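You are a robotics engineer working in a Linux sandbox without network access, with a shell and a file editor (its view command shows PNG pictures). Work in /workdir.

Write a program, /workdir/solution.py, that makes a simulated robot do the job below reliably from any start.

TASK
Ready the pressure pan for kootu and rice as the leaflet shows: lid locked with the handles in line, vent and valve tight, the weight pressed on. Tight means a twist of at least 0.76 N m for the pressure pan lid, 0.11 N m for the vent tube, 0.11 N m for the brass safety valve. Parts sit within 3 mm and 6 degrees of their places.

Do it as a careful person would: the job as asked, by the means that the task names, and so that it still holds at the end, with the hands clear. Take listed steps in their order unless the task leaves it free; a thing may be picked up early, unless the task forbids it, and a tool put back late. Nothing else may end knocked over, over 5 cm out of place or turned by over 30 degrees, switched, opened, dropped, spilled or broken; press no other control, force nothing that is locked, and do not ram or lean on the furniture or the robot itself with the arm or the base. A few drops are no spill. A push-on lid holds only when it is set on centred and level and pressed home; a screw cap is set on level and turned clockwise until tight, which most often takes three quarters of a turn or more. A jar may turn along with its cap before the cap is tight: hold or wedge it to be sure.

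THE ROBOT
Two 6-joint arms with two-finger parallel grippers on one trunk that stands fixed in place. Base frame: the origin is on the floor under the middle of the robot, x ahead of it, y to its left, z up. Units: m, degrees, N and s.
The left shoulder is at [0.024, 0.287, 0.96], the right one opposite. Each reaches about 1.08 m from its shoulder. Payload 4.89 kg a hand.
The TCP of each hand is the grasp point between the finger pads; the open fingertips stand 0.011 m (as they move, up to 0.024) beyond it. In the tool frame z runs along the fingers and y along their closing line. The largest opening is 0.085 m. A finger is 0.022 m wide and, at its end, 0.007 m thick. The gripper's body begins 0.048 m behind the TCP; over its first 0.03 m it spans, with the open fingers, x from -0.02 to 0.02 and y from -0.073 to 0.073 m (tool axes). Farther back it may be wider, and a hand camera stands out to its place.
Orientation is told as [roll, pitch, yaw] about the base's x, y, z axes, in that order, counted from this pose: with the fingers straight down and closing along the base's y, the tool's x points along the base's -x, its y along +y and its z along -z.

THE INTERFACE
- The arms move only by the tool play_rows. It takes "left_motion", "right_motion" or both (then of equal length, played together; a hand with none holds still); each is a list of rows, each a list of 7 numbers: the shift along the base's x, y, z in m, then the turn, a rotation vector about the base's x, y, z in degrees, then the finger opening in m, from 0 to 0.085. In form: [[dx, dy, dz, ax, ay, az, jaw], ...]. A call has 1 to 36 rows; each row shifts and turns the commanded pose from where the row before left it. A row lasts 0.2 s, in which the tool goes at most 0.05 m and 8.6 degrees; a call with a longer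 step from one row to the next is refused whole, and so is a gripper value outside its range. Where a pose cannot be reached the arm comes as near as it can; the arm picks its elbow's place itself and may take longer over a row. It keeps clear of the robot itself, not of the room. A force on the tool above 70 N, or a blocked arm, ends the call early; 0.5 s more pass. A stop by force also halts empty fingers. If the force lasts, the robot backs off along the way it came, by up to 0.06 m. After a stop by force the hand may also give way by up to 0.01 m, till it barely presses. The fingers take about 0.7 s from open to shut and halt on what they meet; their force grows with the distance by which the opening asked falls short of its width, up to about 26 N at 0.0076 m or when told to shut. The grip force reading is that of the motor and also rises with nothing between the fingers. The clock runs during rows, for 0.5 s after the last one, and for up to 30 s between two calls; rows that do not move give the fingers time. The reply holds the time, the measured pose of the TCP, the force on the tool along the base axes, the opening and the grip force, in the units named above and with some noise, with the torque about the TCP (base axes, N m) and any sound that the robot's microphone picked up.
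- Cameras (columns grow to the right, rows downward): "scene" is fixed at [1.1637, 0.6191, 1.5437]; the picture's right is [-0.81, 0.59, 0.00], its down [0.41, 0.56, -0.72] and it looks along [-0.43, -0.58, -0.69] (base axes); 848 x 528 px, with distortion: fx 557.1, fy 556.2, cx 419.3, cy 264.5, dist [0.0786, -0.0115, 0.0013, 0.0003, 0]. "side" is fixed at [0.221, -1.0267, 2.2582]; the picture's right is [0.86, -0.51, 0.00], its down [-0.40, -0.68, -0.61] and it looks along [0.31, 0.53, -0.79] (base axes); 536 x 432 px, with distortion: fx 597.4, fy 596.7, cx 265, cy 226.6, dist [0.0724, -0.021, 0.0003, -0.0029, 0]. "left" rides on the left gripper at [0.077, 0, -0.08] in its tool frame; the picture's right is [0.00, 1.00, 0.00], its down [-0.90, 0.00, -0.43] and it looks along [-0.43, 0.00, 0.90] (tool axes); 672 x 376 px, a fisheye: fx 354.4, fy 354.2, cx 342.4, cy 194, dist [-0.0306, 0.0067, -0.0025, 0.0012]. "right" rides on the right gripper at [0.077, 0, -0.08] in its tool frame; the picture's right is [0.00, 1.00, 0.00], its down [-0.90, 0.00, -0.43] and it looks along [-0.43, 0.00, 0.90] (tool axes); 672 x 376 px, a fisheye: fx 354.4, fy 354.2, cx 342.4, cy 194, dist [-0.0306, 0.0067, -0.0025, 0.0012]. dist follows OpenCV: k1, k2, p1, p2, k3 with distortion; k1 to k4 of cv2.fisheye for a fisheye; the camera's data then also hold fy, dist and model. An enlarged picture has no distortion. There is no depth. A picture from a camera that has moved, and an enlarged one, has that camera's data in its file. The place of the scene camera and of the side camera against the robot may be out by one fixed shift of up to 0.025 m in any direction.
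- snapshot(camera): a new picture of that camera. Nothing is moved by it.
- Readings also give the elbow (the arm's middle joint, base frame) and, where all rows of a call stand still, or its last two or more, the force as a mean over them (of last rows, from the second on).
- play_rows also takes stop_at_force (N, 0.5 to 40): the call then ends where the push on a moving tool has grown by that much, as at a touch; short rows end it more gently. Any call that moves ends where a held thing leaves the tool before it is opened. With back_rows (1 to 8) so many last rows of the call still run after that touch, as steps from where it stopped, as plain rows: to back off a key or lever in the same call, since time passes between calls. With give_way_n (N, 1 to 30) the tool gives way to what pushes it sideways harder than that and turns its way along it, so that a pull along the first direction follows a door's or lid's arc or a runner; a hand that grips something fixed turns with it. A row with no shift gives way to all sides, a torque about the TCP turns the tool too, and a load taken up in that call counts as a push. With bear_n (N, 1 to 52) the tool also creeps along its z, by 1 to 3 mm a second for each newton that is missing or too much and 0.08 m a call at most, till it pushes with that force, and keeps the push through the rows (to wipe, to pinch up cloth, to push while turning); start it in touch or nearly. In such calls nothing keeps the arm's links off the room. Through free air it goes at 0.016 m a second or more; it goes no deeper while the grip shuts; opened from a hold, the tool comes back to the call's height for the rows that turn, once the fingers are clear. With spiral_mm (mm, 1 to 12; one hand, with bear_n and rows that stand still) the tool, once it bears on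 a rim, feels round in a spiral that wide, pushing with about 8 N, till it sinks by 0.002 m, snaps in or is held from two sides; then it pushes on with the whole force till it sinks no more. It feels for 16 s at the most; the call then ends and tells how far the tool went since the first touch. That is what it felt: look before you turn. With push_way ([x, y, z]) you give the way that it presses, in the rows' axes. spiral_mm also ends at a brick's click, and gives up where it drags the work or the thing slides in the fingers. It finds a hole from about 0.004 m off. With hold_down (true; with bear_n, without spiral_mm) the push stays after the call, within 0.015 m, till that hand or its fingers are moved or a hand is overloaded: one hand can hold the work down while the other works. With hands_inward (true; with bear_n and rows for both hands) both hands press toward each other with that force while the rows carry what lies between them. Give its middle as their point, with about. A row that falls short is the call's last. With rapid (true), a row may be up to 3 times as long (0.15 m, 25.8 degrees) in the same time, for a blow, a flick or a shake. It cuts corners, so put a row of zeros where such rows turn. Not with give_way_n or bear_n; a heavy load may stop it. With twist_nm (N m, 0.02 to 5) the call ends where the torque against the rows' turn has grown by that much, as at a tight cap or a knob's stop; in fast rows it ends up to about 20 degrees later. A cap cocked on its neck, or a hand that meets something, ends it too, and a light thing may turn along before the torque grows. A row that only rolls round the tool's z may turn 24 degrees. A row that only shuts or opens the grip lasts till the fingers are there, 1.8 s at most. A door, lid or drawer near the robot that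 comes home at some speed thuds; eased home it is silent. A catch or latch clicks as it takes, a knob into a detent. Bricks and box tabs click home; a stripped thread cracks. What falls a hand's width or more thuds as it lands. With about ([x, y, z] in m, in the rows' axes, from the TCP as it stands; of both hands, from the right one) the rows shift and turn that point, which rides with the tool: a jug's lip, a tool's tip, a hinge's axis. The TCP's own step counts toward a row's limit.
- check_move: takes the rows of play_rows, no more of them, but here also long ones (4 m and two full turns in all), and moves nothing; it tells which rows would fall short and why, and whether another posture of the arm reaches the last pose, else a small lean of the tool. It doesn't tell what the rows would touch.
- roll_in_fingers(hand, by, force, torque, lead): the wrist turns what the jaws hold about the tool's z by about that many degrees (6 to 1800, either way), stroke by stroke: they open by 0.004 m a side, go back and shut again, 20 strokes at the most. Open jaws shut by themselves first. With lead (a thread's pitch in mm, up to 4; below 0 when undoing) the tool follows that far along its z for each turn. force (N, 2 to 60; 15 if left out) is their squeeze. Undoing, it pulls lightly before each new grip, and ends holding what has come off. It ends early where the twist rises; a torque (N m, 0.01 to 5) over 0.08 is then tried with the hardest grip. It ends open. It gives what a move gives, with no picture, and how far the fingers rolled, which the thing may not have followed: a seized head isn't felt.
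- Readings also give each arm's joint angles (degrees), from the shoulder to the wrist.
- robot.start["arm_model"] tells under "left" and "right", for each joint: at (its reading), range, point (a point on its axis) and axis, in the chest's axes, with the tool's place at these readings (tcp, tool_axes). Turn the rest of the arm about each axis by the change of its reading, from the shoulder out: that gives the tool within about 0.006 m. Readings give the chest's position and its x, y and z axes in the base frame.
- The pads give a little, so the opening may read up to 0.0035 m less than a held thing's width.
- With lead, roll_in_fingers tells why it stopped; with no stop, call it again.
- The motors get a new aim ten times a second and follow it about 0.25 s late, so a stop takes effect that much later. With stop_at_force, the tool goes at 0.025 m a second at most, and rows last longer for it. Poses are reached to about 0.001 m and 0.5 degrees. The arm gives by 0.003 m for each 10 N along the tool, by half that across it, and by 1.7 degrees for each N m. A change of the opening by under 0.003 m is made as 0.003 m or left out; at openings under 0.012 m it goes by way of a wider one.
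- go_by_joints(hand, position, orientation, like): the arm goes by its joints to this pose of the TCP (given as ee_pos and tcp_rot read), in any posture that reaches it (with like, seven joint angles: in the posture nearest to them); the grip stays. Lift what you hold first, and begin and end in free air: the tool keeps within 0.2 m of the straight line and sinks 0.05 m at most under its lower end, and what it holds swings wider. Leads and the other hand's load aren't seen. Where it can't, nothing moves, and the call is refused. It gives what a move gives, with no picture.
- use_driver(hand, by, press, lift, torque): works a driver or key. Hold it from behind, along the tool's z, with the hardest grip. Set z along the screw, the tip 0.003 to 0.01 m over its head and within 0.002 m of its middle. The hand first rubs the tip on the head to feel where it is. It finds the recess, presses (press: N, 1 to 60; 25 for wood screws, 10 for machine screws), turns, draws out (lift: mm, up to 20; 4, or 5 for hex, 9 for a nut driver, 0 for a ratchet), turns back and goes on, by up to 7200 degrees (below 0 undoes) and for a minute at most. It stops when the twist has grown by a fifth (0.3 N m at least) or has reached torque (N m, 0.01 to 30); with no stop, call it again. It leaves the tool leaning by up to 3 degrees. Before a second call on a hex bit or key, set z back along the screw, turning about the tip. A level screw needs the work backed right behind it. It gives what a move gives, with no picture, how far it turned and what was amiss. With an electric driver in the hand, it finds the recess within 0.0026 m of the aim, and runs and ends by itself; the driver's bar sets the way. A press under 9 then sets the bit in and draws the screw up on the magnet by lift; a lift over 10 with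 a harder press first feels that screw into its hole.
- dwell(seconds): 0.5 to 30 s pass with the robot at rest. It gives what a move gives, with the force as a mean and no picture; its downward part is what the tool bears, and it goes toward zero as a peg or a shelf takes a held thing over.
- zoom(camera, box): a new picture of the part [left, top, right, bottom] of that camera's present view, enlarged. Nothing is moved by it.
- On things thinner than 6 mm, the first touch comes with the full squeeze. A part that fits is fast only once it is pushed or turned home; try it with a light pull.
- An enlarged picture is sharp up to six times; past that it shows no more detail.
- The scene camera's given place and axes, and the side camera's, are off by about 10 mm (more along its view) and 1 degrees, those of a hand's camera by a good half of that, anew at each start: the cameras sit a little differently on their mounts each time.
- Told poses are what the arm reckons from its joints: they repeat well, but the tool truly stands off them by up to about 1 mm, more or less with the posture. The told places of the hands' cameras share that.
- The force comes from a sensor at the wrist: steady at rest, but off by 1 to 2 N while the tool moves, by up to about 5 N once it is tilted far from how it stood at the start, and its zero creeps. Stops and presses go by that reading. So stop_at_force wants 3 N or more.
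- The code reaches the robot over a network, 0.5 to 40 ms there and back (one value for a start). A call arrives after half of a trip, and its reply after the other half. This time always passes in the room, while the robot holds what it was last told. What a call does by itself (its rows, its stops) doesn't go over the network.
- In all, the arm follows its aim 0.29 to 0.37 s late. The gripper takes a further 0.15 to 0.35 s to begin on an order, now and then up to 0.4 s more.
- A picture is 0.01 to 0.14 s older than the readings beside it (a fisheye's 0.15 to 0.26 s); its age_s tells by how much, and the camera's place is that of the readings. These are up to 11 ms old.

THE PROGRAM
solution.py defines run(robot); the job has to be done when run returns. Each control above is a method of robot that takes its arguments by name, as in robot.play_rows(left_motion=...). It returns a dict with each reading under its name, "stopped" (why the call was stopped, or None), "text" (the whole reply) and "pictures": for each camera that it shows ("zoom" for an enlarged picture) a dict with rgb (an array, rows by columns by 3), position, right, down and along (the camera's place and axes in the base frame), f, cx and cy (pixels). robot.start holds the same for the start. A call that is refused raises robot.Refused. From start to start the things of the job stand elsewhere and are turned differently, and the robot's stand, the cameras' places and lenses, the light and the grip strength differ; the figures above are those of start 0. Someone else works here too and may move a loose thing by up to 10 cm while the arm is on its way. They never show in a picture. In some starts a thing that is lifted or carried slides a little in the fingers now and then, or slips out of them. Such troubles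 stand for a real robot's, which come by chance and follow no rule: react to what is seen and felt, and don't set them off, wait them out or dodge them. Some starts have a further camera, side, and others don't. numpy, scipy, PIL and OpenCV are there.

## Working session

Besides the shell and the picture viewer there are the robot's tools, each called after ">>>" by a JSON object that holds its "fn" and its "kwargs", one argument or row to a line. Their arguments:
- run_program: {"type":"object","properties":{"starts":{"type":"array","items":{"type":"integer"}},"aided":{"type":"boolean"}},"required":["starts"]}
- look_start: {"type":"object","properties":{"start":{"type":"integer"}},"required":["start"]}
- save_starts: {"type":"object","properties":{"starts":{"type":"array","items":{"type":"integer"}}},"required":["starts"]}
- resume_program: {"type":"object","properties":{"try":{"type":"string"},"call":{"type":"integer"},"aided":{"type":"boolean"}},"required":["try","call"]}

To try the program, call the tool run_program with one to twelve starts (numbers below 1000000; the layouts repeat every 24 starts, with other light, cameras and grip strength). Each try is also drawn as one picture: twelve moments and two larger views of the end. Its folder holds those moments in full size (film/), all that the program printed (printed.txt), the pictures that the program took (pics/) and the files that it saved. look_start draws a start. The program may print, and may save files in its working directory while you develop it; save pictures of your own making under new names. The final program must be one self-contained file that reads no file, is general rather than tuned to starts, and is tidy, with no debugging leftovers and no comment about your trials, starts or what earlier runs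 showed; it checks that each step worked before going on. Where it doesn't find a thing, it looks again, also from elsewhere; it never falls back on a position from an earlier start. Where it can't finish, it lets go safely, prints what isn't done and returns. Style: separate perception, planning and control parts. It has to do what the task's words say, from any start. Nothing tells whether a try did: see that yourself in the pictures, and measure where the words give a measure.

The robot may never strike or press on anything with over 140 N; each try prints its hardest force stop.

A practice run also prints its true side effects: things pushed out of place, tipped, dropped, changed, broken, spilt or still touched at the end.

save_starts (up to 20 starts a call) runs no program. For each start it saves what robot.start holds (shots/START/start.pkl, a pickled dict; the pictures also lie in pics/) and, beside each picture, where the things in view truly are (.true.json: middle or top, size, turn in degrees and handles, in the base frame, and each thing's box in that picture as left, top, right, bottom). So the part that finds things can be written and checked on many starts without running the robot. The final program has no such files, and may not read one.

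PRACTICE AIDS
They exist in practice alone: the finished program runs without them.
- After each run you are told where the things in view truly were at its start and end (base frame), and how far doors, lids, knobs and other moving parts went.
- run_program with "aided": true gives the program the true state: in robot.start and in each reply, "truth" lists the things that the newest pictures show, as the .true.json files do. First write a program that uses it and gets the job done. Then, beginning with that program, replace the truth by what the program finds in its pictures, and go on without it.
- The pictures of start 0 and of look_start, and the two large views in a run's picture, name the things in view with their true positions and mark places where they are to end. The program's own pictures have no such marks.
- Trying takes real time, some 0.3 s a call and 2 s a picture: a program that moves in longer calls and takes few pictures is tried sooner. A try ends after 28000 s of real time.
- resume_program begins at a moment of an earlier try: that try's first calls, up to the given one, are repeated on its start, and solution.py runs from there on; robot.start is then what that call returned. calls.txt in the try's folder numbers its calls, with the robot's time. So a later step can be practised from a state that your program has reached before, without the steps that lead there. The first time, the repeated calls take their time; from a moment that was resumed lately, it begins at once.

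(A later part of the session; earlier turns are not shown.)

>>> {"fn": "run_program", "kwargs": {
  "starts": [408,409,410,411,412,413,414,415,416,417,418,419]
}}

```text
start 408: the program ran to its end; ended at 846 s after 321 calls; force stops 0; side effects: none; picture: runs/041_start408/film.png
truly, at the start (base frame, m): pressure pan middle [0.854, -0.048, 0.796], turned -177.0 degrees; lifting trivet middle [0.768, -0.277, 0.794], turned -91.0 degrees; rice pan middle [0.753, -0.475, 0.766], turned -91.0 degrees; cabbage pan middle [0.941, -0.3, 0.766], turned -91.0 degrees; flat pan cover middle [0.926, -0.479, 0.755], turned -91.0 degrees; red washer middle [0.739, 0.417, 0.754], turned -91.0 degrees; black washer middle [0.737, 0.277, 0.754], turned -91.0 degrees; pressure pan lid middle [0.897, 0.275, 0.769], turned -91.0 degrees; vent tube middle [0.738, 0.347, 0.765], turned -91.0 degrees; brass safety valve middle [0.735, 0.207, 0.752], turned -91.0 degrees; small whistle weight middle [0.734, 0.137, 0.767], turned -91.0 degrees
truly, at the end (base frame, m): pressure pan middle [0.848, -0.044, 0.796], turned -178.0 degrees; lifting trivet middle [0.915, -0.041, 0.795], turned -178.0 degrees; rice pan middle [0.915, -0.042, 0.774], turned -90.0 degrees; cabbage pan middle [0.915, -0.041, 0.813], turned -93.0 degrees; flat pan cover middle [0.915, -0.04, 0.841], turned -99.0 degrees; red washer middle [0.915, -0.042, 0.884], turned -81.0 degrees; black washer middle [0.965, -0.04, 0.883], turned -35.0 degrees; pressure pan lid middle [0.85, -0.044, 0.87], turned -178.0 degrees; vent tube middle [0.915, -0.041, 0.906], turned -34.0 degrees; brass safety valve middle [0.965, -0.04, 0.892], turned -88.0 degrees; small whistle weight middle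 [0.915, -0.041, 0.928], turned 24.0 degrees
8@161: Trouble: the lid slipped out of the fingers.
9@215: The lid is locked with 1.44 N m, 2.1 degrees off the line.
11@253: The vent tube is down on its washer and holds 0.18 N m.
13@297: The safety valve is down on its washer and holds 0.18 N m.
15@321: The pressure pan is ready. | calls 321 pics 87 2573s

start 409: the program ran to its end; ended at 936 s after 366 calls; force stops 0; side effects: none; picture: runs/041_start409/film.png
truly, at the start (base frame, m): pressure pan middle [0.862, -0.05, 0.796], turned -180.0 degrees; lifting trivet middle [0.766, -0.282, 0.794], turned -90.0 degrees; rice pan middle [0.758, -0.48, 0.766], turned -90.0 degrees; cabbage pan middle [0.94, -0.299, 0.766], turned -90.0 degrees; flat pan cover middle [0.931, -0.479, 0.755], turned -90.0 degrees; red washer middle [0.737, 0.405, 0.754], turned -90.0 degrees; black washer middle [0.737, 0.265, 0.754], turned -90.0 degrees; pressure pan lid middle [0.897, 0.266, 0.769], turned -90.0 degrees; vent tube middle [0.737, 0.335, 0.765], turned -90.0 degrees; brass safety valve middle [0.737, 0.195, 0.752], turned -90.0 degrees; small whistle weight middle [0.737, 0.125, 0.767], turned -90.0 degrees; teal tray middle [0.845, -0.38, 0.746], turned -90.0 degrees; teal tray middle [0.847, 0.265, 0.748], turned -90.0 degrees
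truly, at the end (base frame, m): pressure pan middle [0.859, -0.047, 0.796], turned 179.0 degrees; lifting trivet middle [0.926, -0.048, 0.795], turned -1.0 degrees; rice pan middle [0.926, -0.047, 0.774], turned -91.0 degrees; cabbage pan middle [0.925, -0.047, 0.813], turned -91.0 degrees; flat pan cover middle [0.925, -0.048, 0.841], turned -91.0 degrees; red washer middle [0.925, -0.048, 0.884], turned -105.0 degrees; black washer middle [0.975, -0.049, 0.883], turned -35.0 degrees; pressure pan lid middle [0.861, -0.047, 0.87], turned 179.0 degrees; vent tube middle [0.925, -0.048, 0.906], turned -43.0 degrees; brass safety valve middle [0.975, -0.049, 0.892], turned -88.0 degrees; small whistle weight middle [0.925, -0.048, 0.928], turned 40.0 degrees
4@93: Trouble: the cabbage pan slipped out of the fingers.
8@192: Trouble: the lid caught on its way down.
9@250: The lid is locked with 1.38 N m, 1.2 degrees off the line.
11@290: The vent tube is down on its washer and holds 0.18 N m.
13@335: The safety valve is down on its washer and holds 0.18 N m.
15@366: The pressure pan is ready. | calls 366 pics 96 2653s

start 410: the program ran to its end; ended at 819 s after 322 calls; force stops 0; side effects: none; picture: runs/041_start410/film.png
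truly, at the start (base frame, m): pressure pan middle [0.85, -0.104, 0.796], turned 179.0 degrees; lifting trivet middle [0.763, -0.316, 0.794], turned -90.0 degrees; rice pan middle [0.753, -0.514, 0.766], turned -90.0 degrees; cabbage pan middle [0.936, -0.333, 0.766], turned -90.0 degrees; flat pan cover middle [0.926, -0.513, 0.755], turned -90.0 degrees; red washer middle [0.745, 0.365, 0.754], turned -92.0 degrees; black washer middle [0.741, 0.225, 0.754], turned -92.0 degrees; pressure pan lid middle [0.901, 0.221, 0.769], turned -92.0 degrees; vent tube middle [0.743, 0.295, 0.765], turned -92.0 degrees; brass safety valve middle [0.739, 0.155, 0.752], turned -92.0 degrees; small whistle weight middle [0.737, 0.085, 0.767], turned -92.0 degrees; teal tray middle [0.841, -0.414, 0.746], turned -90.0 degrees; teal tray middle [0.851, 0.222, 0.748], turned -92.0 degrees
truly, at the end (base frame, m): pressure pan middle [0.845, -0.1, 0.796], turned 179.0 degrees; lifting trivet middle [0.912, -0.102, 0.795], turned -2.0 degrees; rice pan middle [0.912, -0.102, 0.774], turned -92.0 degrees; cabbage pan middle [0.913, -0.1, 0.813], turned -92.0 degrees; flat pan cover middle [0.913, -0.101, 0.841], turned -92.0 degrees; red washer middle [0.911, -0.102, 0.884], turned -104.0 degrees; black washer middle [0.963, -0.103, 0.883], turned -37.0 degrees; pressure pan lid middle [0.848, -0.1, 0.87], turned 178.0 degrees; vent tube middle [0.912, -0.102, 0.906], turned -41.0 degrees; brass safety valve middle [0.962, -0.103, 0.892], turned -42.0 degrees; small whistle weight middle [0.912, -0.102, 0.928], turned 54.0 degrees
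9@206: The lid is locked with 1.47 N m, 1.3 degrees off the line.
11@248: The vent tube is down on its washer and holds 0.18 N m.
13@271: Trouble: the safety valve is no longer where it was seen.
13@297: The safety valve is down on its washer and holds 0.18 N m.
15@322: The pressure pan is ready. | calls 322 pics 86 2382s

start 411: the program ran to its end; ended at 987 s after 395 calls; force stops 0; side effects: none; picture: runs/041_start411/film.png
truly, at the start (base frame, m): pressure pan middle [0.862, 0.0, 0.796], turned -180.0 degrees; lifting trivet middle [0.769, -0.217, 0.794], turned -90.0 degrees; rice pan middle [0.759, -0.415, 0.766], turned -90.0 degrees; cabbage pan middle [0.942, -0.235, 0.766], turned -90.0 degrees; flat pan cover middle [0.932, -0.415, 0.755], turned -90.0 degrees; red washer middle [0.734, 0.458, 0.754], turned -88.0 degrees; black washer middle [0.739, 0.318, 0.754], turned -88.0 degrees; pressure pan lid middle [0.899, 0.325, 0.769], turned -88.0 degrees; vent tube middle [0.737, 0.388, 0.765], turned -88.0 degrees; brass safety valve middle [0.742, 0.248, 0.752], turned -88.0 degrees; small whistle weight middle [0.745, 0.178, 0.767], turned -88.0 degrees; teal tray middle [0.849, 0.323, 0.748], turned -88.0 degrees; teal tray middle [0.847, -0.315, 0.746], turned -90.0 degrees
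truly, at the end (base frame, m): pressure pan middle [0.864, -0.011, 0.796], turned -168.0 degrees; lifting trivet middle [0.931, 0.001, 0.795], turned -169.0 degrees; rice pan middle [0.931, 0.001, 0.774], turned -80.0 degrees; cabbage pan middle [0.93, 0.002, 0.813], turned -80.0 degrees; flat pan cover middle [0.929, 0.003, 0.841], turned -79.0 degrees; red washer middle [0.929, 0.003, 0.884], turned -50.0 degrees; black washer middle [0.977, 0.014, 0.883], turned -49.0 degrees; pressure pan lid middle [0.866, -0.012, 0.87], turned -167.0 degrees; vent tube middle [0.929, 0.003, 0.906], turned -36.0 degrees; brass safety valve middle [0.978, 0.014, 0.892], turned -84.0 degrees; small whistle weight middle [0.929, 0.003, 0.928], turned 33.0 degrees
4@112: Trouble: the cabbage pan slipped out of the fingers.
4@129: Trouble: the cabbage pan has slid in the fingers.
4@133: Trouble: the right hand did not get there (out of reach).
8@228: Trouble: the lid slipped out of the fingers.
9@282: The lid is locked with 1.37 N m, 2.0 degrees off the line.
11@327: The vent tube is down on its washer and holds 0.18 N m.
13@368: The safety valve is down on its washer and holds 0.18 N m.
15@395: The pressure pan is ready. | calls 395 pics 107 2605s

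start 412: the program ran to its end; ended at 840 s after 317 calls; force stops 0; side effects: none; picture: runs/041_start412/film.png
truly, at the start (base frame, m): pressure pan middle [0.808, -0.113, 0.796], turned 180.0 degrees; lifting trivet middle [0.726, -0.324, 0.794], turned -91.0 degrees; rice pan middle [0.713, -0.522, 0.766], turned -91.0 degrees; cabbage pan middle [0.899, -0.344, 0.766], turned -91.0 degrees; flat pan cover middle [0.886, -0.524, 0.755], turned -91.0 degrees; red washer middle [0.69, 0.351, 0.754], turned -90.0 degrees; black washer middle [0.69, 0.211, 0.754], turned -90.0 degrees; pressure pan lid middle [0.85, 0.211, 0.769], turned -90.0 degrees; vent tube middle [0.69, 0.281, 0.765], turned -90.0 degrees; brass safety valve middle [0.69, 0.141, 0.752], turned -90.0 degrees; small whistle weight middle [0.689, 0.071, 0.767], turned -90.0 degrees; teal tray middle [0.803, -0.423, 0.746], turned -91.0 degrees; teal tray middle [0.8, 0.21, 0.748], turned -90.0 degrees
truly, at the end (base frame, m): pressure pan middle [0.802, -0.111, 0.796], turned 180.0 degrees; lifting trivet middle [0.869, -0.111, 0.795], turned 180.0 degrees; rice pan middle [0.869, -0.111, 0.774], turned -91.0 degrees; cabbage pan middle [0.87, -0.11, 0.813], turned -92.0 degrees; flat pan cover middle [0.869, -0.11, 0.841], turned -91.0 degrees; red washer middle [0.869, -0.111, 0.884], turned -105.0 degrees; black washer middle [0.918, -0.112, 0.883], turned -59.0 degrees; pressure pan lid middle [0.804, -0.11, 0.87], turned 179.0 degrees; vent tube middle [0.869, -0.111, 0.906], turned -28.0 degrees; brass safety valve middle [0.919, -0.112, 0.892], turned -99.0 degrees; small whistle weight middle [0.869, -0.111, 0.928], turned 41.0 degrees
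9@210: The lid is locked with 1.40 N m, -0.3 degrees off the line.
11@252: The vent tube is down on its washer and holds 0.18 N m.
13@291: The safety valve is down on its washer and holds 0.18 N m.
15@317: The pressure pan is ready. | calls 317 pics 82 2330s

start 413: the program ran to its end; ended at 858 s after 344 calls; force stops 0; side effects: none; picture: runs/041_start413/film.png
truly, at the start (base frame, m): pressure pan middle [0.751, -0.006, 0.796], turned 179.0 degrees; lifting trivet middle [0.653, -0.215, 0.794], turned -90.0 degrees; rice pan middle [0.643, -0.413, 0.766], turned -90.0 degrees; cabbage pan middle [0.826, -0.233, 0.766], turned -90.0 degrees; flat pan cover middle [0.816, -0.413, 0.755], turned -90.0 degrees; red washer middle [0.637, 0.455, 0.754], turned -90.0 degrees; black washer middle [0.637, 0.315, 0.754], turned -90.0 degrees; pressure pan lid middle [0.797, 0.316, 0.769], turned -90.0 degrees; vent tube middle [0.637, 0.385, 0.765], turned -90.0 degrees; brass safety valve middle [0.637, 0.245, 0.752], turned -90.0 degrees; small whistle weight middle [0.637, 0.175, 0.767], turned -90.0 degrees; teal tray middle [0.731, -0.313, 0.746], turned -90.0 degrees
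truly, at the end (base frame, m): pressure pan middle [0.747, -0.003, 0.796], turned 178.0 degrees; lifting trivet middle [0.814, -0.004, 0.795], turned 178.0 degrees; rice pan middle [0.813, -0.006, 0.774], turned -92.0 degrees; cabbage pan middle [0.813, -0.005, 0.813], turned -92.0 degrees; flat pan cover middle [0.813, -0.005, 0.841], turned -98.0 degrees; red washer middle [0.814, -0.005, 0.884], turned -103.0 degrees; black washer middle [0.863, -0.007, 0.883], turned -34.0 degrees; pressure pan lid middle [0.749, -0.003, 0.87], turned 178.0 degrees; vent tube middle [0.813, -0.005, 0.906], turned -42.0 degrees; brass safety valve middle [0.863, -0.006, 0.892], turned 17.0 degrees; small whistle weight middle [0.813, -0.005, 0.928], turned -35.0 degrees; teal tray middle [0.731, -0.313, 0.746], turned -90.0 degrees; teal tray middle [0.747, 0.315, 0.748], turned -90.0 degrees
2@41: Trouble: the trivet has slid in the fingers.
8@172: Trouble: the lid slipped out of the fingers.
9@227: The lid is locked with 1.57 N m, 1.0 degrees off the line.
11@272: The vent tube is down on its washer and holds 0.18 N m.
13@315: The safety valve is down on its washer and holds 0.18 N m.
15@344: The pressure pan is ready. | calls 344 pics 87 2550s

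start 414: the program ran to its end; ended at 812 s after 315 calls; force stops 0; side effects: none; picture: runs/041_start414/film.png
truly, at the start (base frame, m): pressure pan middle [0.798, 0.04, 0.796], turned -176.0 degrees; lifting trivet middle [0.718, -0.182, 0.794], turned -92.0 degrees; rice pan middle [0.701, -0.38, 0.766], turned -92.0 degrees; cabbage pan middle [0.89, -0.206, 0.766], turned -92.0 degrees; flat pan cover middle [0.874, -0.386, 0.755], turned -92.0 degrees; red washer middle [0.687, 0.505, 0.754], turned -90.0 degrees; black washer middle [0.687, 0.365, 0.754], turned -90.0 degrees; pressure pan lid middle [0.847, 0.366, 0.769], turned -90.0 degrees; vent tube middle [0.687, 0.435, 0.765], turned -90.0 degrees; brass safety valve middle [0.687, 0.295, 0.752], turned -90.0 degrees; small whistle weight middle [0.687, 0.225, 0.767], turned -90.0 degrees; teal tray middle [0.797, 0.365, 0.748], turned -90.0 degrees; teal tray middle [0.792, -0.283, 0.746], turned -92.0 degrees
truly, at the end (base frame, m): pressure pan middle [0.792, 0.042, 0.796], turned -177.0 degrees; lifting trivet middle [0.859, 0.045, 0.795], turned -178.0 degrees; rice pan middle [0.859, 0.045, 0.774], turned -92.0 degrees; cabbage pan middle [0.859, 0.046, 0.813], turned -90.0 degrees; flat pan cover middle [0.858, 0.045, 0.841], turned -90.0 degrees; red washer middle [0.859, 0.045, 0.884], turned -104.0 degrees; black washer middle [0.909, 0.047, 0.883], turned -36.0 degrees; pressure pan lid middle [0.794, 0.042, 0.87], turned -177.0 degrees; vent tube middle [0.859, 0.045, 0.906], turned -40.0 degrees; brass safety valve middle [0.909, 0.047, 0.892], turned -102.0 degrees; small whistle weight middle [0.859, 0.045, 0.928], turned -35.0 degrees
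9@201: The lid is locked with 1.59 N m, 2.0 degrees off the line.
11@244: The vent tube is down on its washer and holds 0.18 N m.
13@286: The safety valve is down on its washer and holds 0.18 N m.
15@315: The pressure pan is ready. | calls 315 pics 79 2325s

start 415: the program ran to its end; ended at 902 s after 369 calls; force stops 0; side effects: none; picture: runs/041_start415/film.png
truly, at the start (base frame, m): pressure pan middle [0.812, -0.05, 0.796], turned -180.0 degrees; lifting trivet middle [0.712, -0.282, 0.794], turned -86.0 degrees; rice pan middle [0.714, -0.48, 0.766], turned -86.0 degrees; cabbage pan middle [0.886, -0.289, 0.766], turned -86.0 degrees; flat pan cover middle [0.887, -0.47, 0.755], turned -86.0 degrees; red washer middle [0.693, 0.415, 0.754], turned -93.0 degrees; black washer middle [0.687, 0.275, 0.754], turned -93.0 degrees; pressure pan lid middle [0.847, 0.268, 0.769], turned -93.0 degrees; vent tube middle [0.69, 0.345, 0.765], turned -93.0 degrees; brass safety valve middle [0.684, 0.205, 0.752], turned -93.0 degrees; small whistle weight middle [0.681, 0.135, 0.767], turned -93.0 degrees; teal tray middle [0.797, 0.27, 0.748], turned -93.0 degrees; teal tray middle [0.796, -0.375, 0.746], turned -86.0 degrees
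truly, at the end (base frame, m): pressure pan middle [0.805, -0.045, 0.796], turned 180.0 degrees; lifting trivet middle [0.872, -0.047, 0.795], turned 0.0 degrees; rice pan middle [0.873, -0.046, 0.774], turned -88.0 degrees; cabbage pan middle [0.873, -0.045, 0.813], turned -87.0 degrees; flat pan cover middle [0.872, -0.046, 0.841], turned -87.0 degrees; red washer middle [0.872, -0.045, 0.884], turned -106.0 degrees; black washer middle [0.922, -0.045, 0.883], turned -41.0 degrees; pressure pan lid middle [0.808, -0.046, 0.87], turned -179.0 degrees; vent tube middle [0.872, -0.046, 0.906], turned -43.0 degrees; brass safety valve middle [0.922, -0.045, 0.892], turned -99.0 degrees; small whistle weight middle [0.872, -0.046, 0.928], turned -49.0 degrees
9@254: The lid is locked with 1.47 N m, 2.0 degrees off the line.
11@298: The vent tube is down on its washer and holds 0.18 N m.
13@341: The safety valve is down on its washer and holds 0.18 N m.
15@369: The pressure pan is ready. | calls 369 pics 80 2849s

start 416: the program ran to its end; ended at 817 s after 317 calls; force stops 0; side effects: none; picture: runs/041_start416/film.png
truly, at the start (base frame, m): pressure pan middle [0.857, -0.013, 0.796], turned -177.0 degrees; lifting trivet middle [0.774, -0.234, 0.794], turned -91.0 degrees; rice pan middle [0.76, -0.431, 0.766], turned -91.0 degrees; cabbage pan middle [0.947, -0.255, 0.766], turned -91.0 degrees; flat pan cover middle [0.933, -0.435, 0.755], turned -91.0 degrees; red washer middle [0.739, 0.448, 0.754], turned -89.0 degrees; black washer middle [0.742, 0.308, 0.754], turned -89.0 degrees; pressure pan lid middle [0.902, 0.311, 0.769], turned -89.0 degrees; vent tube middle [0.74, 0.378, 0.765], turned -89.0 degrees; brass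 safety valve middle [0.743, 0.238, 0.752], turned -89.0 degrees; small whistle weight middle [0.744, 0.168, 0.767], turned -89.0 degrees
truly, at the end (base frame, m): pressure pan middle [0.85, -0.009, 0.796], turned -178.0 degrees; lifting trivet middle [0.918, -0.006, 0.795], turned -178.0 degrees; cabbage pan middle [0.918, -0.006, 0.813], turned -90.0 degrees; flat pan cover middle [0.917, -0.006, 0.841], turned -89.0 degrees; red washer middle [0.916, -0.007, 0.884], turned -79.0 degrees; black washer middle [0.966, -0.004, 0.883], turned -33.0 degrees; pressure pan lid middle [0.852, -0.01, 0.87], turned -177.0 degrees; vent tube middle [0.917, -0.007, 0.906], turned -37.0 degrees; brass safety valve middle [0.967, -0.004, 0.892], turned -84.0 degrees; small whistle weight middle [0.917, -0.007, 0.928], turned 26.0 degrees
9@202: The lid is locked with 1.46 N m, 1.0 degrees off the line.
11@249: The vent tube is down on its washer and holds 0.18 N m.
13@290: The safety valve is down on its washer and holds 0.18 N m.
15@317: The pressure pan is ready. | calls 317 pics 84 2337s

start 417: the program ran to its end; ended at 818 s after 327 calls; force stops 0; side effects: none; picture: runs/041_start417/film.png
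truly, at the start (base frame, m): pressure pan middle [0.812, 0.1, 0.796], turned -180.0 degrees; lifting trivet middle [0.713, -0.112, 0.794], turned -92.0 degrees; rice pan middle [0.696, -0.31, 0.766], turned -92.0 degrees; cabbage pan middle [0.885, -0.136, 0.766], turned -92.0 degrees; flat pan cover middle [0.869, -0.316, 0.755], turned -92.0 degrees; red washer middle [0.687, 0.555, 0.754], turned -90.0 degrees; black washer middle [0.687, 0.415, 0.754], turned -90.0 degrees; pressure pan lid middle [0.847, 0.416, 0.769], turned -90.0 degrees; vent tube middle [0.687, 0.485, 0.765], turned -90.0 degrees; brass safety valve middle [0.687, 0.345, 0.752], turned -90.0 degrees; small whistle weight middle [0.687, 0.275, 0.767], turned -90.0 degrees; teal tray middle [0.797, 0.415, 0.748], turned -90.0 degrees; teal tray middle [0.787, -0.213, 0.746], turned -92.0 degrees
truly, at the end (base frame, m): pressure pan middle [0.811, 0.1, 0.796], turned 179.0 degrees; lifting trivet middle [0.877, 0.099, 0.795], turned 178.0 degrees; rice pan middle [0.877, 0.098, 0.774], turned -95.0 degrees; cabbage pan middle [0.877, 0.098, 0.813], turned -95.0 degrees; flat pan cover middle [0.878, 0.098, 0.841], turned -99.0 degrees; red washer middle [0.877, 0.099, 0.884], turned -107.0 degrees; black washer middle [0.927, 0.098, 0.883], turned -35.0 degrees; pressure pan lid middle [0.813, 0.1, 0.87], turned 179.0 degrees; vent tube middle [0.877, 0.099, 0.906], turned -35.0 degrees; brass safety valve middle [0.927, 0.098, 0.892], turned -88.0 degrees; small whistle weight middle [0.877, 0.099, 0.928], turned -35.0 degrees
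5@97: Trouble: the cover slipped out of the fingers.
9@206: The lid is locked with 1.44 N m, 1.1 degrees off the line.
11@247: The vent tube is down on its washer and holds 0.18 N m.
13@277: Trouble: the safety valve has slid in the fingers.
13@302: The safety valve is down on its washer and holds 0.18 N m.
15@327: The pressure pan is ready. | calls 327 pics 86 2394s

start 418: the program ran to its end; ended at 793 s after 307 calls; force stops 0; side effects: none; picture: runs/041_start418/film.png
truly, at the start (base frame, m): pressure pan middle [0.762, -0.1, 0.796], turned -180.0 degrees; lifting trivet middle [0.664, -0.337, 0.794], turned -87.0 degrees; rice pan middle [0.664, -0.535, 0.766], turned -87.0 degrees; cabbage pan middle [0.837, -0.346, 0.766], turned -87.0 degrees; flat pan cover middle [0.837, -0.526, 0.755], turned -87.0 degrees; red washer middle [0.637, 0.355, 0.754], turned -90.0 degrees; black washer middle [0.637, 0.215, 0.754], turned -90.0 degrees; pressure pan lid middle [0.797, 0.216, 0.769], turned -90.0 degrees; vent tube middle [0.637, 0.285, 0.765], turned -90.0 degrees; brass safety valve middle [0.637, 0.145, 0.752], turned -90.0 degrees; small whistle weight middle [0.637, 0.075, 0.767], turned -90.0 degrees; teal tray middle [0.747, -0.431, 0.746], turned -87.0 degrees; teal tray middle [0.747, 0.215, 0.748], turned -90.0 degrees
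truly, at the end (base frame, m): pressure pan middle [0.762, -0.096, 0.796], turned 179.0 degrees; lifting trivet middle [0.829, -0.097, 0.795], turned -1.0 degrees; rice pan middle [0.829, -0.096, 0.774], turned -87.0 degrees; cabbage pan middle [0.829, -0.096, 0.813], turned -82.0 degrees; flat pan cover middle [0.829, -0.097, 0.841], turned -85.0 degrees; red washer middle [0.829, -0.098, 0.884], turned -82.0 degrees; black washer middle [0.879, -0.098, 0.883], turned -35.0 degrees; pressure pan lid middle [0.764, -0.097, 0.87], turned 180.0 degrees; vent tube middle [0.828, -0.097, 0.906], turned -28.0 degrees; brass safety valve middle [0.878, -0.098, 0.892], turned -112.0 degrees; small whistle weight middle [0.828, -0.097, 0.928], turned -64.0 degrees; second window handle middle [0.638, 0.729, 1.277], turned to 0.0 degrees (shut 0.0, open 90.0); teal tray middle [0.747, -0.431, 0.746], turned -87.0 degrees
truly, parts that move: second window handle turns from 0 (shut) to 90 (open) degrees: 0 at the start, 0 to 0 on the way, 0 at the end
9@197: The lid is locked with 1.54 N m, 1.4 degrees off the line.
11@236: The vent tube is down on its washer and holds 0.18 N m.
13@279: The safety valve is down on its washer and holds 0.18 N m.
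15@307: The pressure pan is ready. | calls 307 pics 79 2405s

start 419: the program ran to its end; ended at 793 s after 302 calls; force stops 0; side effects: none; picture: runs/041_start419/film.png
truly, at the start (base frame, m): pressure pan middle [0.85, -0.054, 0.796], turned 179.0 degrees; lifting trivet middle [0.752, -0.277, 0.794], turned -91.0 degrees; rice pan middle [0.74, -0.475, 0.766], turned -91.0 degrees; cabbage pan middle [0.925, -0.297, 0.766], turned -91.0 degrees; flat pan cover middle [0.913, -0.477, 0.755], turned -91.0 degrees; red washer middle [0.728, 0.398, 0.754], turned -88.0 degrees; black washer middle [0.734, 0.258, 0.754], turned -88.0 degrees; pressure pan lid middle [0.894, 0.266, 0.769], turned -88.0 degrees; vent tube middle [0.731, 0.328, 0.765], turned -88.0 degrees; brass safety valve middle [0.738, 0.188, 0.752], turned -88.0 degrees; small whistle weight middle [0.741, 0.118, 0.767], turned -88.0 degrees; teal tray middle [0.844, 0.263, 0.748], turned -88.0 degrees
truly, at the end (base frame, m): pressure pan middle [0.85, -0.05, 0.796], turned 178.0 degrees; lifting trivet middle [0.917, -0.052, 0.795], turned 177.0 degrees; rice pan middle [0.916, -0.054, 0.774], turned -93.0 degrees; cabbage pan middle [0.916, -0.053, 0.813], turned -93.0 degrees; flat pan cover middle [0.916, -0.052, 0.841], turned -93.0 degrees; red washer middle [0.916, -0.052, 0.884], turned 14.0 degrees; black washer middle [0.966, -0.054, 0.883], turned -10.0 degrees; pressure pan lid middle [0.852, -0.05, 0.87], turned 178.0 degrees; vent tube middle [0.916, -0.052, 0.906], turned -37.0 degrees; brass safety valve middle [0.966, -0.054, 0.892], turned 22.0 degrees; small whistle weight middle [0.916, -0.052, 0.928], turned 43.0 degrees
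9@195: The lid is locked with 1.45 N m, 1.3 degrees off the line.
11@236: The vent tube is down on its washer and holds 0.18 N m.
13@278: The safety valve is down on its washer and holds 0.18 N m.
15@302: The pressure pan is ready. | calls 302 pics 81 2337s
```

```bash
cd /workdir && cat lg.sh; ./lg.sh 41.411 104 140 | cut -c1-200
```

```text
#!/bin/bash
# lg.sh RUN [fromstep] [tostep]  : compact log
a=${1%%.*}; b=${1#*.}; [ "$a" = "$1" ] && b="*"; d=$(ls -d runs/$(printf %03d $a)_start$b | head -1)
awk -v a=${2:-0} -v b=${3:-${2:-99}} '/==== STEP/{s=$5} s>=a && s<=b' $d/log.txt | { [ -z "$ALL" ] && grep -v -e candidates -e 'go<move' || cat; } | sed -E 's/ +/ /g; s/\[ /[/g; s/ \]/]/g; s/\. / /g; s/\.\]/]/g; s/stop_at_force/sf/; s/'"'"'//g' | { [ -z "$TQ" ] && sed -E 's/ T \[[^]]*\]//' || cat; }
```

```bash
cd /workdir && grep -E "refine PAN|STEP|!!!" runs/041_start411/log.txt | cut -c1-110
```

```text
[0 0s] ==== STEP 0 the right hand's camera checked
[17 45s] ==== STEP 1 the pan drawn within reach
[25 67s]    #24 refine PAN 012_zoom [928.7  -0.1 740.7] y179.6 t0.1 e0.79 c0.86 dg [-0.2 -0.1  0.2]  0.0s
[29 74s]    #26 refine PAN 014_zoom [928.7  -0.2 740.5] y179.5 t0.1 e0.80 c0.86 dg [-0.1 -0.1  0.1]  0.0s
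[38 95s]    #28 refine PAN 016_zoom [800.   22.9 740.5] y178.6 t0.1 e0.87 c0.80 dg [-0.1 -0.   0.1]  0.0s
[38 95s] ==== STEP 2 the trivet in the pan
[46 110s] !!! Trouble: the trivet slipped out of the fingers.
[50 117s]    #33 refine PAN 019_zoom [800.3  23.2 740.6] y178.6 t0.1 e0.84 c0.76 dg [-0.  -0.   0.1]  0.0s
[73 178s]    #43 refine PAN 026_zoom [800.4  23.  740.7] y178.6 t0.1 e0.84 c0.72 dg [-0.1 -0.1  0.2]  0.0s
[75 184s] ==== STEP 3 the rice pan on the trivet
[92 224s]    #52 refine PAN 031_zoom [799.9  23.  740.8] y178.6 t0.0 e0.87 c0.77 dg [-0.1 -0.   0.2]  0.0s
[102 249s]    #57 refine PAN 033_zoom [800.   22.9 740.7] y178.6 t0.0 e0.89 c0.77 dg [-0.1 -0.   0.2]  0.0s
[104 254s] ==== STEP 4 the cabbage pan on the rice pan
[112 270s] !!! Trouble: the cabbage pan slipped out of the fingers.
[116 277s]    #65 refine PAN 037_zoom [800.1  23.3 740.7] y178.6 t0.0 e0.89 c0.76 dg [-0.1  0.   0.1]  0.1s
[129 301s] !!! Trouble: the cabbage pan has slid in the fingers.
[133 311s] !!! Trouble: the right hand did not get there (out of reach).
[143 333s]    #76 refine PAN 044_zoom [718.2 145.8 740.9] y-168.8 t0.1 e0.85 c0.86 dg [-0.2  0.1  0.2]  0.0s
[147 339s]    #78 refine PAN 046_zoom [718.2 145.8 741. ] y-168.8 t0.1 e0.87 c0.86 dg [-0.2  0.   0.2]  0.0s
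[168 385s]    #87 refine PAN 052_zoom [719.2 143.8 740.9] y-169.4 t0.1 e0.79 c0.86 dg [-0.2  0.   0.3]  0.0s
[170 390s]    #90 refine PAN 053_zoom [719.3 143.7 740.8] y-169.4 t0.0 e0.67 c0.89 dg [ 0.1 -0.1  0.4]  0.0s
[170 390s] ==== STEP 5 the cover on the cabbage pan
[189 428s]    #97 refine PAN 057_zoom [719.2 143.7 740.7] y-169.3 t0.1 e0.79 c0.86 dg [-0.2  0.   0.2]  0.0s
[191 434s]    #100 refine PAN 058_zoom [719.  143.8 740.9] y-169.3 t0.2 e0.69 c0.91 dg [-0.2  0.1 -0. ]  0.0s
[191 434s] ==== STEP 6 the left hand's camera checked
[208 474s] ==== STEP 7 the pan held by its handle
[210 480s]    #121 refine PAN 067_zoom [719.1 143.5 740.6] y-169.4 t0.1 e0.77 c0.86 dg [-0.2  0.   0.2]  0.0s
[214 486s]    #123 refine PAN 069_zoom [719.3 143.7 740.8] y-169.3 t0.1 e0.76 c0.86 dg [-0.2  0.1  0.2]  0.0s
[218 496s] ==== STEP 8 the lid set on
[220 500s]    #125 refine PAN 071_zoom [718.7 144.5 739.9] y-169.4 t0.2 e0.78 c0.68 dg [-0.2  0.   0. ]  0.0s
[228 516s] !!! Trouble: the lid slipped out of the fingers.
[232 523s]    #130 refine PAN 074_zoom [718.3 144.5 740. ] y-169.4 t0.2 e0.79 c0.71 dg [-0.2  0.   0.1]  0.0s
[254 572s] ==== STEP 9 the lid locked
[282 618s] !!! The lid is locked with 1.37 N m, 2.0 degrees off the line.
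[282 618s] ==== STEP 10 the red washer on its stud
[303 658s] ==== STEP 11 the vent tube tight
[327 778s] !!! The vent tube is down on its washer and holds 0.18 N m.
[327 778s] ==== STEP 12 the black washer on its stud
[346 809s] ==== STEP 13 the safety valve tight
[368 923s] !!! The safety valve is down on its washer and holds 0.18 N m.
[368 923s] ==== STEP 14 the weight pressed on
[388 966s] ==== STEP 15 the pan back in its place
[395 987s] !!! The pressure pan is ready.
```

```bash
cd /workdir && ALL=1 ./lg.sh 41.411 4 | grep -v candidates | cut -c1-230 | head -60; ls runs/041_start411/pics | sed -n 36,48p
```

```text
[104 254s] ==== STEP 4 the cabbage pan on the rice pan
[105 260s] R go<move [934 -237.5 906.3] [0.1 0.1 0.2] w85.3 F [0.1 0.1 0.8] 
[106 260s] #61 resting_pose CABBAGE 035_zoom [942.3 -235.1 743.8] y0.0 t0.0 e0.83 c0.86 dg [-1.9 0.6 -0.2] 0.4s
[107 263s] R go<move [941.9 -299.4 828.6] [0 -0.1 -0.2] w22.0 F [0.4 0.4 0.4] 
[108 263s] #62 refine CABBAGE 036_right [942 -235 744] y0.0 t0.3 e0.82 c0.87 dg [-0.3 0.1 0.2] 0.1s
[108 263s] #63 locate CABBAGE 036_right [942 -235 744] y-0.0 t0.5 e0.78 c0.82 dg [-0 -0 -0] 0.1s
[109 266s] R lower_to<grasp {sf: 4.0} [942.4 -300.2 797.2] [0 -0.1 -0.2] w22.0 F [0.2 0.2 0.9] 
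[110 267s] R shut<grasp [942.4 -300.3 796.9] [0 -0.1 -0.3] w4.0 F [-0 0.6 1.2] 
[111 269s] R go<rise [942.3 -300.1 821.7] [-0.3 -0.1 -0.3] w4.0 F [0.1 0.2 -3.1] 
[112 270s] R go<move [939.4 -300.1 920] [0.1 -0.2 -0.3] w0.0 F [-0.2 0.3 0.4] {stopped: stopped in row 5 (right hand): the held thing left the tool; the commanded pose is now the measured one} 
[112 270s] !!! Trouble: the cabbage pan slipped out of the fingers.
[113 272s] R open<recover [939.4 -300.1 920.1] [0.1 -0.2 -0.3] w13.0 F [0.1 0.4 0.6] 
[114 274s] R go<rise [936 -300.3 960.3] [0 -0.2 -0.3] w13.0 F [0.2 0.3 0.4] 
[115 277s] R go<move [782.3 22.6 1019.1] [0 0.1 0.2] w85.3 F [0.3 0.3 0.6] 
[116 277s] #64 resting_pose PAN 037_zoom [800.1 23.3 740.5] y178.6 t0.0 e0.88 c0.76 dg [-0.1 0.4 0.5] 1.2s
[116 277s] #65 refine PAN 037_zoom [800.1 23.3 740.7] y178.6 t0.0 e0.89 c0.76 dg [-0.1 0 0.1] 0.1s
[117 281s] R go<move [550.5 22.6 1049.9] [0.1 -0.1 -0.3] w85.3 F [0 -0.1 0.5] 
[119 285s] R go<move [933.3 -236.2 905.9] [0.2 0.1 0.2] w85.3 F [0.1 0.6 1.1] 
[120 285s] #66 resting_pose CABBAGE 039_zoom [939.4 -257.7 748.7] y-0.1 t5.3 e0.54 c0.72 dg [0.4 -22.1 4.7] 1.0s
[121 288s] R go<move [940.6 -309.2 905.2] [-2.9 3.5 0.1] w22.0 F [0.4 0.9 0.9] {right hand out of reach, approached as f: row 3 (row 3: joint 3 at its end (1 is at the shoulder); short by 0.011 m and 1.0 degrees)} 
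[122 290s] R go<move [943.3 -319.4 837.6] [-2.9 4.1 -0.3] w22.0 F [0.4 0.5 0.8] 
[123 290s] #67 refine CABBAGE 040_right [939.9 -257.8 748.1] y-0.0 t5.2 e0.41 c0.89 dg [0.4 -0.1 -0.6] 0.1s
[123 290s] #68 locate CABBAGE 040_right [942.2 -258.9 746.4] y-0.0 t3.2 e0.50 c0.81 dg [2.3 -1.1 -1.7] 0.1s
[124 292s] R lower_to<grasp {sf: 4.0} [943.6 -319.2 804.1] [-2.9 4.2 -0.3] w22.0 F [0.1 0.7 0.9] 
[125 294s] R shut<grasp [943.7 -319.2 804.2] [-2.7 4.1 -0.2] w4.0 F [0.1 0.8 1.4] 
[126 296s] R go<rise [943.8 -319.4 829.3] [-3.2 4.2 -0.3] w4.0 F [0 0.6 -2.7] 
[127 297s] R go<move [940.2 -319.1 901.1] [-3.2 4.1 -0.3] w4.0 F [0.4 0.7 -2.3] {right hand out of reach, approached as f: row 4 (row 4: joint 3 at its end (1 is at the shoulder); short by 0.017 m and 0.0 degrees)} 
[128 301s] R go<move [800.5 -45.4 924.7] [0.5 -0.6 -1.6] w4.7 F [3 -5.2 -0.5] 
[129 301s] #69 held_pose CABBAGE 041_right [808.7 13.4 851.8] y-1.3 t10.2 e0.58 c0.79 dg [5.9 -6.2 -20.1] 4.1s
[129 301s] !!! Trouble: the cabbage pan has slid in the fingers.
[130 305s] R go<rise [799.3 -43.1 953.1] [0.9 -0.1 -1.3] w4.3 F [-0.1 0.3 -2.5] 
[131 307s] R go<rise [801 -45.4 955.1] [0.4 -0.6 -1.8] w4.3 F [-0.1 0.6 -2.6] 
[132 310s] R go<move [899.2 -262 983.7] [4.4 6.8 -0.9] w4.3 F [-0.2 1 -1.9] {right hand out of reach, approached as f: row 12 (row 12: joint 3 at its end (1 is at the shoulder); short by 0.029 m and 1.0 degrees)} 
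[133 311s] R go<move [923.9 -297.5 899.8] [5 7.9 -0.4] w4.3 F [0 0.4 -1.4] {right hand out of reach, approached as f: row 5 (row 5: joint 3 at its end (1 is at the shoulder); short by 0.027 m and 1.0 degrees)} 
[133 311s] !!! Trouble: the right hand did not get there (out of reach).
[134 316s] R lower_to<recover {sf: 4.0} [924.4 -297.8 807] [4.9 7.7 -0.4] w4.0 F [0 0.9 -0.4] {stopped: touch} 
[135 318s] R open<recover [923.6 -297.6 807.2] [5 8.2 -0.4] w13.0 F [0.3 0.8 0.6] 
[136 319s] R go<rise [923.7 -297.6 847.8] [5 8.2 -0.4] w13.0 F [0.2 0.8 0.7] 
[137 321s] R go<move [917.3 -298.7 932.9] [5 7.6 -0.5] w85.3 F [0.5 0.7 0.5] {right hand out of reach, approached as f: row 3 (row 3: joint 3 at its end (1 is at the shoulder); short by 0.022 m and 0.0 degrees)} 
[138 324s] R go<move [781.5 23.9 1019.3] [0.1 0 -0.3] w85.3 F [-0 0.5 0.7] 
[139 324s] #70 resting_pose PAN 042_zoom [792.9 9.7 740] y176.8 t0.0 e0.10 c0.45 dg [-7.4 -13.6 -0] 0.4s
[140 326s] R go<move [740.1 23.3 1019.5] [0.2 0 0.2] w85.3 F [0.1 0.1 0.4] 
[142 333s] R go<move [700.3 145.3 1019.2] [-0.1 -0.1 0.1] w85.3 F [-0.1 0.5 0.9] 
[143 333s] #75 resting_pose PAN 044_zoom [718.3 145.7 740.7] y-168.8 t0.0 e0.87 c0.86 dg [0.6 0.7 0.7] 0.9s
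[143 333s] #76 refine PAN 044_zoom [718.2 145.8 740.9] y-168.8 t0.1 e0.85 c0.86 dg [-0.2 0.1 0.2] 0.0s
[144 336s] R go<move [468.6 145.5 1049.3] [-0.1 -0.1 0.1] w85.3 F [-0.2 0.6 0.5] 
[146 339s] R go<move [700.7 145.6 1020.3] [0 0.4 -0.3] w85.3 F [0.5 0.3 0.9] 
[147 339s] #77 resting_pose PAN 046_zoom [718.4 145.8 740.7] y-168.8 t0.0 e0.87 c0.86 dg [-0.3 0.1 0.7] 0.4s
[147 339s] #78 refine PAN 046_zoom [718.2 145.8 741] y-168.8 t0.1 e0.87 c0.86 dg [-0.2 0 0.2] 0.0s
[148 344s] R go<move [701.7 101 1001.5] [0.2 17.7 -109.8] w85.3 F [-0.3 0.5 1] 
[149 344s] #79 locate CABBAGE 047_zoom [712.8 149.8 794.4] y11.2 t0.0 e0.41 c0.02 dg [-6.8 4.9 3.4] 0.3s
[150 348s] R go<move [736.2 99.2 1032.3] [0.1 18 -65.1] w85.3 F [-0 0.9 0.9] 
[151 348s] #80 locate CABBAGE 048_zoom [716.5 150.8 791.2] y11.2 t0.0 e0.41 c0.02 dg [-3.1 5.9 0.2] 0.3s
[152 352s] R go<move [919 -228.8 906.1] [-0.4 0.2 -0.2] w85.3 F [0.3 0.5 0.9] 
[153 352s] #81 resting_pose CABBAGE 049_zoom [921.9 -232.1 744.5] y-0.0 t0.0 e0.89 c0.82 dg [4.4 -2.9 0.5] 0.5s
[154 355s] R go<move [921.9 -296.8 829.2] [0.2 0.1 0.2] w21.6 F [0.4 0.3 1.1] 
[155 355s] #82 refine CABBAGE 050_right [922 -232.1 744.3] y-0.0 t0.2 e0.80 c0.85 dg [0.1 -0 -0.2] 0.1s
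[155 355s] #83 locate CABBAGE 050_right [921.8 -232.6 744.1] y-0.0 t0.3 e0.85 c0.76 dg [-0.2 -0.4 -0.1] 0.1s
[156 358s] R lower_to<grasp {sf: 4.0} [921.8 -297 797.3] [0.2 0.1 0.2] w21.6 F [-0.4 0.8 1.4] 
[157 359s] R shut<grasp [921.8 -297.1 797.4] [0.1 0 0.2] w4.0 F [-0.4 0.6 1.8] 
037_zoom.png
040_right.json
040_right.png
050_zoom.json
050_zoom.png
053_zoom.json
053_zoom.png
055_right.json
055_right.png
065_zoom.json
065_zoom.png
068_right.json
068_right.png
```

```bash
cd /workdir && grep -H "out of reach, app" runs/0{35,36,39,40,41}*/log.txt | sed -E 's/ +/ /g; s/F \[.*\{/{/; s/runs.0//; s/_start/./; s/.log.txt//; s/hand out of reach, approached as f//; s/\(1 is at the shoulder\)//' | cut -c1-220
```

```text
35.285:[77 190s] R go<move [ 795.2 -11.7 1001. ] [-1.3 13.2 78. ] w0.0 {'right ': 'row 29 (row 29: joint 3 at its end ; short by 0.003 m and 4.0 degrees)'} 
35.305:[71 168s] R go<move [ 808.9 8.1 1001.9] [ 1.9 -9.6 -89.6] w0.0 {'right ': 'row 7 (row 7: joint 3 at its end ; short by 0.003 m and 3.0 degrees)'} 
35.60:[75 173s] R go<move [ 774.9 51.4 1001.2] [-3.8 3.3 19. ] w0.0 {'right ': 'row 21 (row 21: joint 3 at its end ; short by 0.002 m and 6.0 degrees)'} 
35.60:[76 175s] R go<move [775.8 53.4 896.2] [-1. 13.1 65.1] w0.0 {'right ': 'row 9 (row 9: joint 3 at its end ; short by 0.007 m and 3.0 degrees)'} 
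35.60:[78 178s] R go<rise [773.6 52.1 909.5] [-1.1 12.9 65.1] w12.7 {'right ': 'row 2 (row 2: joint 3 at its end ; short by 0.007 m and 0.0 degrees)'} 
35.60:[79 179s] R go<rise [773.4 52.1 915.5] [-1.2 12.8 65.1] w12.7 {'right ': 'row 2 (row 2: joint 3 at its end ; short by 0.014 m and 0.0 degrees)'} 
35.60:[80 180s] R go<move [772.7 51.1 925.5] [-1.4 12.5 65.1] w85.2 {'right ': 'row 1 (row 1: joint 3 at its end ; short by 0.008 m and 0.0 degrees)'} 
35.60:[89 200s] R go<move [ 774.9 50.9 1001.7] [-4.3 3.6 23.1] w0.0 {'right ': 'row 21 (row 21: joint 3 at its end ; short by 0.002 m and 3.0 degrees)'} 
35.60:[91 204s] R lower_to<nudge_rice {'stop_at_force': 4.0} [775.8 52.9 889.1] [ 0. 13.7 69.7] w0.0 {'right ': 'row 1 (row 1: joint 3 at its end ; short by 0.005 m and 0.0 degrees)'} 
35.60:[93 206s] R go<rise [774.4 51.8 901.5] [-0.1 13.5 69.7] w12.7 {'right ': 'row 2 (row 2: joint 3 at its end ; short by 0.007 m and 0.0 degrees)'} 
35.60:[94 207s] R go<rise [774. 51.8 908.4] [-0.3 13.3 69.7] w12.7 {'right ': 'row 2 (row 2: joint 3 at its end ; short by 0.014 m and 0.0 degrees)'} 
35.60:[95 208s] R go<move [772.5 50.8 918.6] [-0.4 13.2 69.7] w85.2 {'right ': 'row 1 (row 1: joint 3 at its end ; short by 0.009 m and 0.0 degrees)'} 
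35.60:[104 229s] R go<move [ 777.1 49.3 1001.1] [-4.6 3.3 24.8] w0.0 {'right ': 'row 21 (row 21: joint 3 at its end ; short by 0.002 m and 3.0 degrees)'} 
35.60:[106 232s] R lower_to<nudge_rice {'stop_at_force': 4.0} [777.9 52.3 889.7] [-0.3 14. 72.2] w0.0 {'right ': 'row 1 (row 1: joint 3 at its end ; short by 0.004 m and 0.0 degrees)'} 
35.60:[108 235s] R go<rise [776.4 51.5 902.4] [-0.5 13.8 72.2] w12.7 {'right ': 'row 2 (row 2: joint 3 at its end ; short by 0.007 m and 0.0 degrees)'} 
35.60:[109 236s] R go<rise [775.7 51.1 908.7] [-0.5 13.7 72.2] w12.7 {'right ': 'row 2 (row 2: joint 3 at its end ; short by 0.014 m and 0.0 degrees)'} 
35.60:[110 237s] R go<move [774.7 50. 918.8] [-0.8 13.5 72.1] w85.2 {'right ': 'row 1 (row 1: joint 3 at its end ; short by 0.009 m and 0.0 degrees)'} 
35.60:[119 257s] R go<move [ 774.4 50.4 1001.4] [-4.2 3.5 22.5] w0.0 {'right ': 'row 21 (row 21: joint 3 at its end ; short by 0.002 m and 3.0 degrees)'} 
35.60:[120 260s] R go<move [776.7 52.5 898.2] [-0.9 13. 65.9] w0.0 {'right ': 'row 8 (row 8: joint 3 at its end ; short by 0.008 m and 3.0 degrees)'} 
35.60:[122 262s] R go<rise [775.3 50.6 910.1] [-1. 12.9 65.9] w12.7 {'right ': 'row 2 (row 2: joint 3 at its end ; short by 0.007 m and 0.0 degrees)'} 
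35.60:[123 263s] R go<rise [774. 51.1 916.1] [-1.1 12.8 65.9] w12.7 {'right ': 'row 2 (row 2: joint 3 at its end ; short by 0.014 m and 0.0 degrees)'} 
35.60:[124 265s] R go<move [773.1 50.3 925.9] [-1.3 12.4 65.9] w85.2 {'right ': 'row 1 (row 1: joint 3 at its end ; short by 0.008 m and 0.0 degrees)'} 
35.60:[133 284s] R go<move [ 776.4 51.6 1000.4] [-4.1 3.4 23.7] w0.0 {'right ': 'row 21 (row 21: joint 3 at its end ; short by 0.002 m and 3.0 degrees)'} 
35.60:[135 288s] R lower_to<nudge_rice {'stop_at_force': 4.0} [776.9 52.5 890.4] [-0.1 13.7 70.7] w0.0 {'right ': 'row 1 (row 1: joint 3 at its end ; short by 0.004 m and 0.0 degrees)'} 
35.60:[137 290s] R go<rise [775.4 51.7 903.2] [-0.2 13.5 70.7] w12.7 {'right ': 'row 2 (row 2: joint 3 at its end ; short by 0.007 m and 0.0 degrees)'} 
35.60:[138 291s] R go<rise [774.8 50. 910.7] [-0.3 13.4 70.7] w12.7 {'right ': 'row 2 (row 2: joint 3 at its end ; short by 0.013 m and 0.0 degrees)'} 
35.60:[139 293s] R go<move [774.1 50.1 920.5] [-0.6 13. 70.6] w85.2 {'right ': 'row 1 (row 1: joint 3 at its end ; short by 0.008 m and 0.0 degrees)'} 
35.60:[148 313s] R go<move [ 775.2 51.2 1001. ] [-4.3 3.6 23.4] w0.0 {'right ': 'row 21 (row 21: joint 3 at its end ; short by 0.002 m and 3.0 degrees)'} 
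35.60:[150 316s] R lower_to<nudge_rice {'stop_at_force': 4.0} [776.1 52.4 890.2] [ 0. 13.6 69.8] w0.0 {'right ': 'row 1 (row 1: joint 3 at its end ; short by 0.005 m and 0.0 degrees)'} 
35.60:[152 319s] R go<rise [774.7 51.5 902.5] [-0.1 13.5 70.2] w12.7 {'right ': 'row 2 (row 2: joint 3 at its end ; short by 0.007 m and 0.0 degrees)'} 
35.60:[153 320s] R go<rise [774.3 51.7 908.6] [-0.3 13.3 69.8] w12.7 {'right ': 'row 2 (row 2: joint 3 at its end ; short by 0.014 m and 0.0 degrees)'} 
35.60:[155 323s] R go<move [771.1 49.3 930. ] [-0.5 13. 69.8] w85.2 {'right ': 'row 2 (row 2: joint 3 at its end ; short by 0.043 m and 0.0 degrees)'} 
41.411:[121 288s] R go<move [ 940.6 -309.2 905.2] [-2.9 3.5 0.1] w22.0 {'right ': 'row 3 (row 3: joint 3 at its end ; short by 0.011 m and 1.0 degrees)'} 
41.411:[127 297s] R go<move [ 940.2 -319.1 901.1] [-3.2 4.1 -0.3] w4.0 {'right ': 'row 4 (row 4: joint 3 at its end ; short by 0.017 m and 0.0 degrees)'} 
41.411:[132 310s] R go<move [ 899.2 -262. 983.7] [ 4.4 6.8 -0.9] w4.3 {'right ': 'row 12 (row 12: joint 3 at its end ; short by 0.029 m and 1.0 degrees)'} 
41.411:[133 311s] R go<move [ 923.9 -297.5 899.8] [ 5. 7.9 -0.4] w4.3 {'right ': 'row 5 (row 5: joint 3 at its end ; short by 0.027 m and 1.0 degrees)'} 
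41.411:[137 321s] R go<move [ 917.3 -298.7 932.9] [ 5. 7.6 -0.5] w85.3 {'right ': 'row 3 (row 3: joint 3 at its end ; short by 0.022 m and 0.0 degrees)'} 
```

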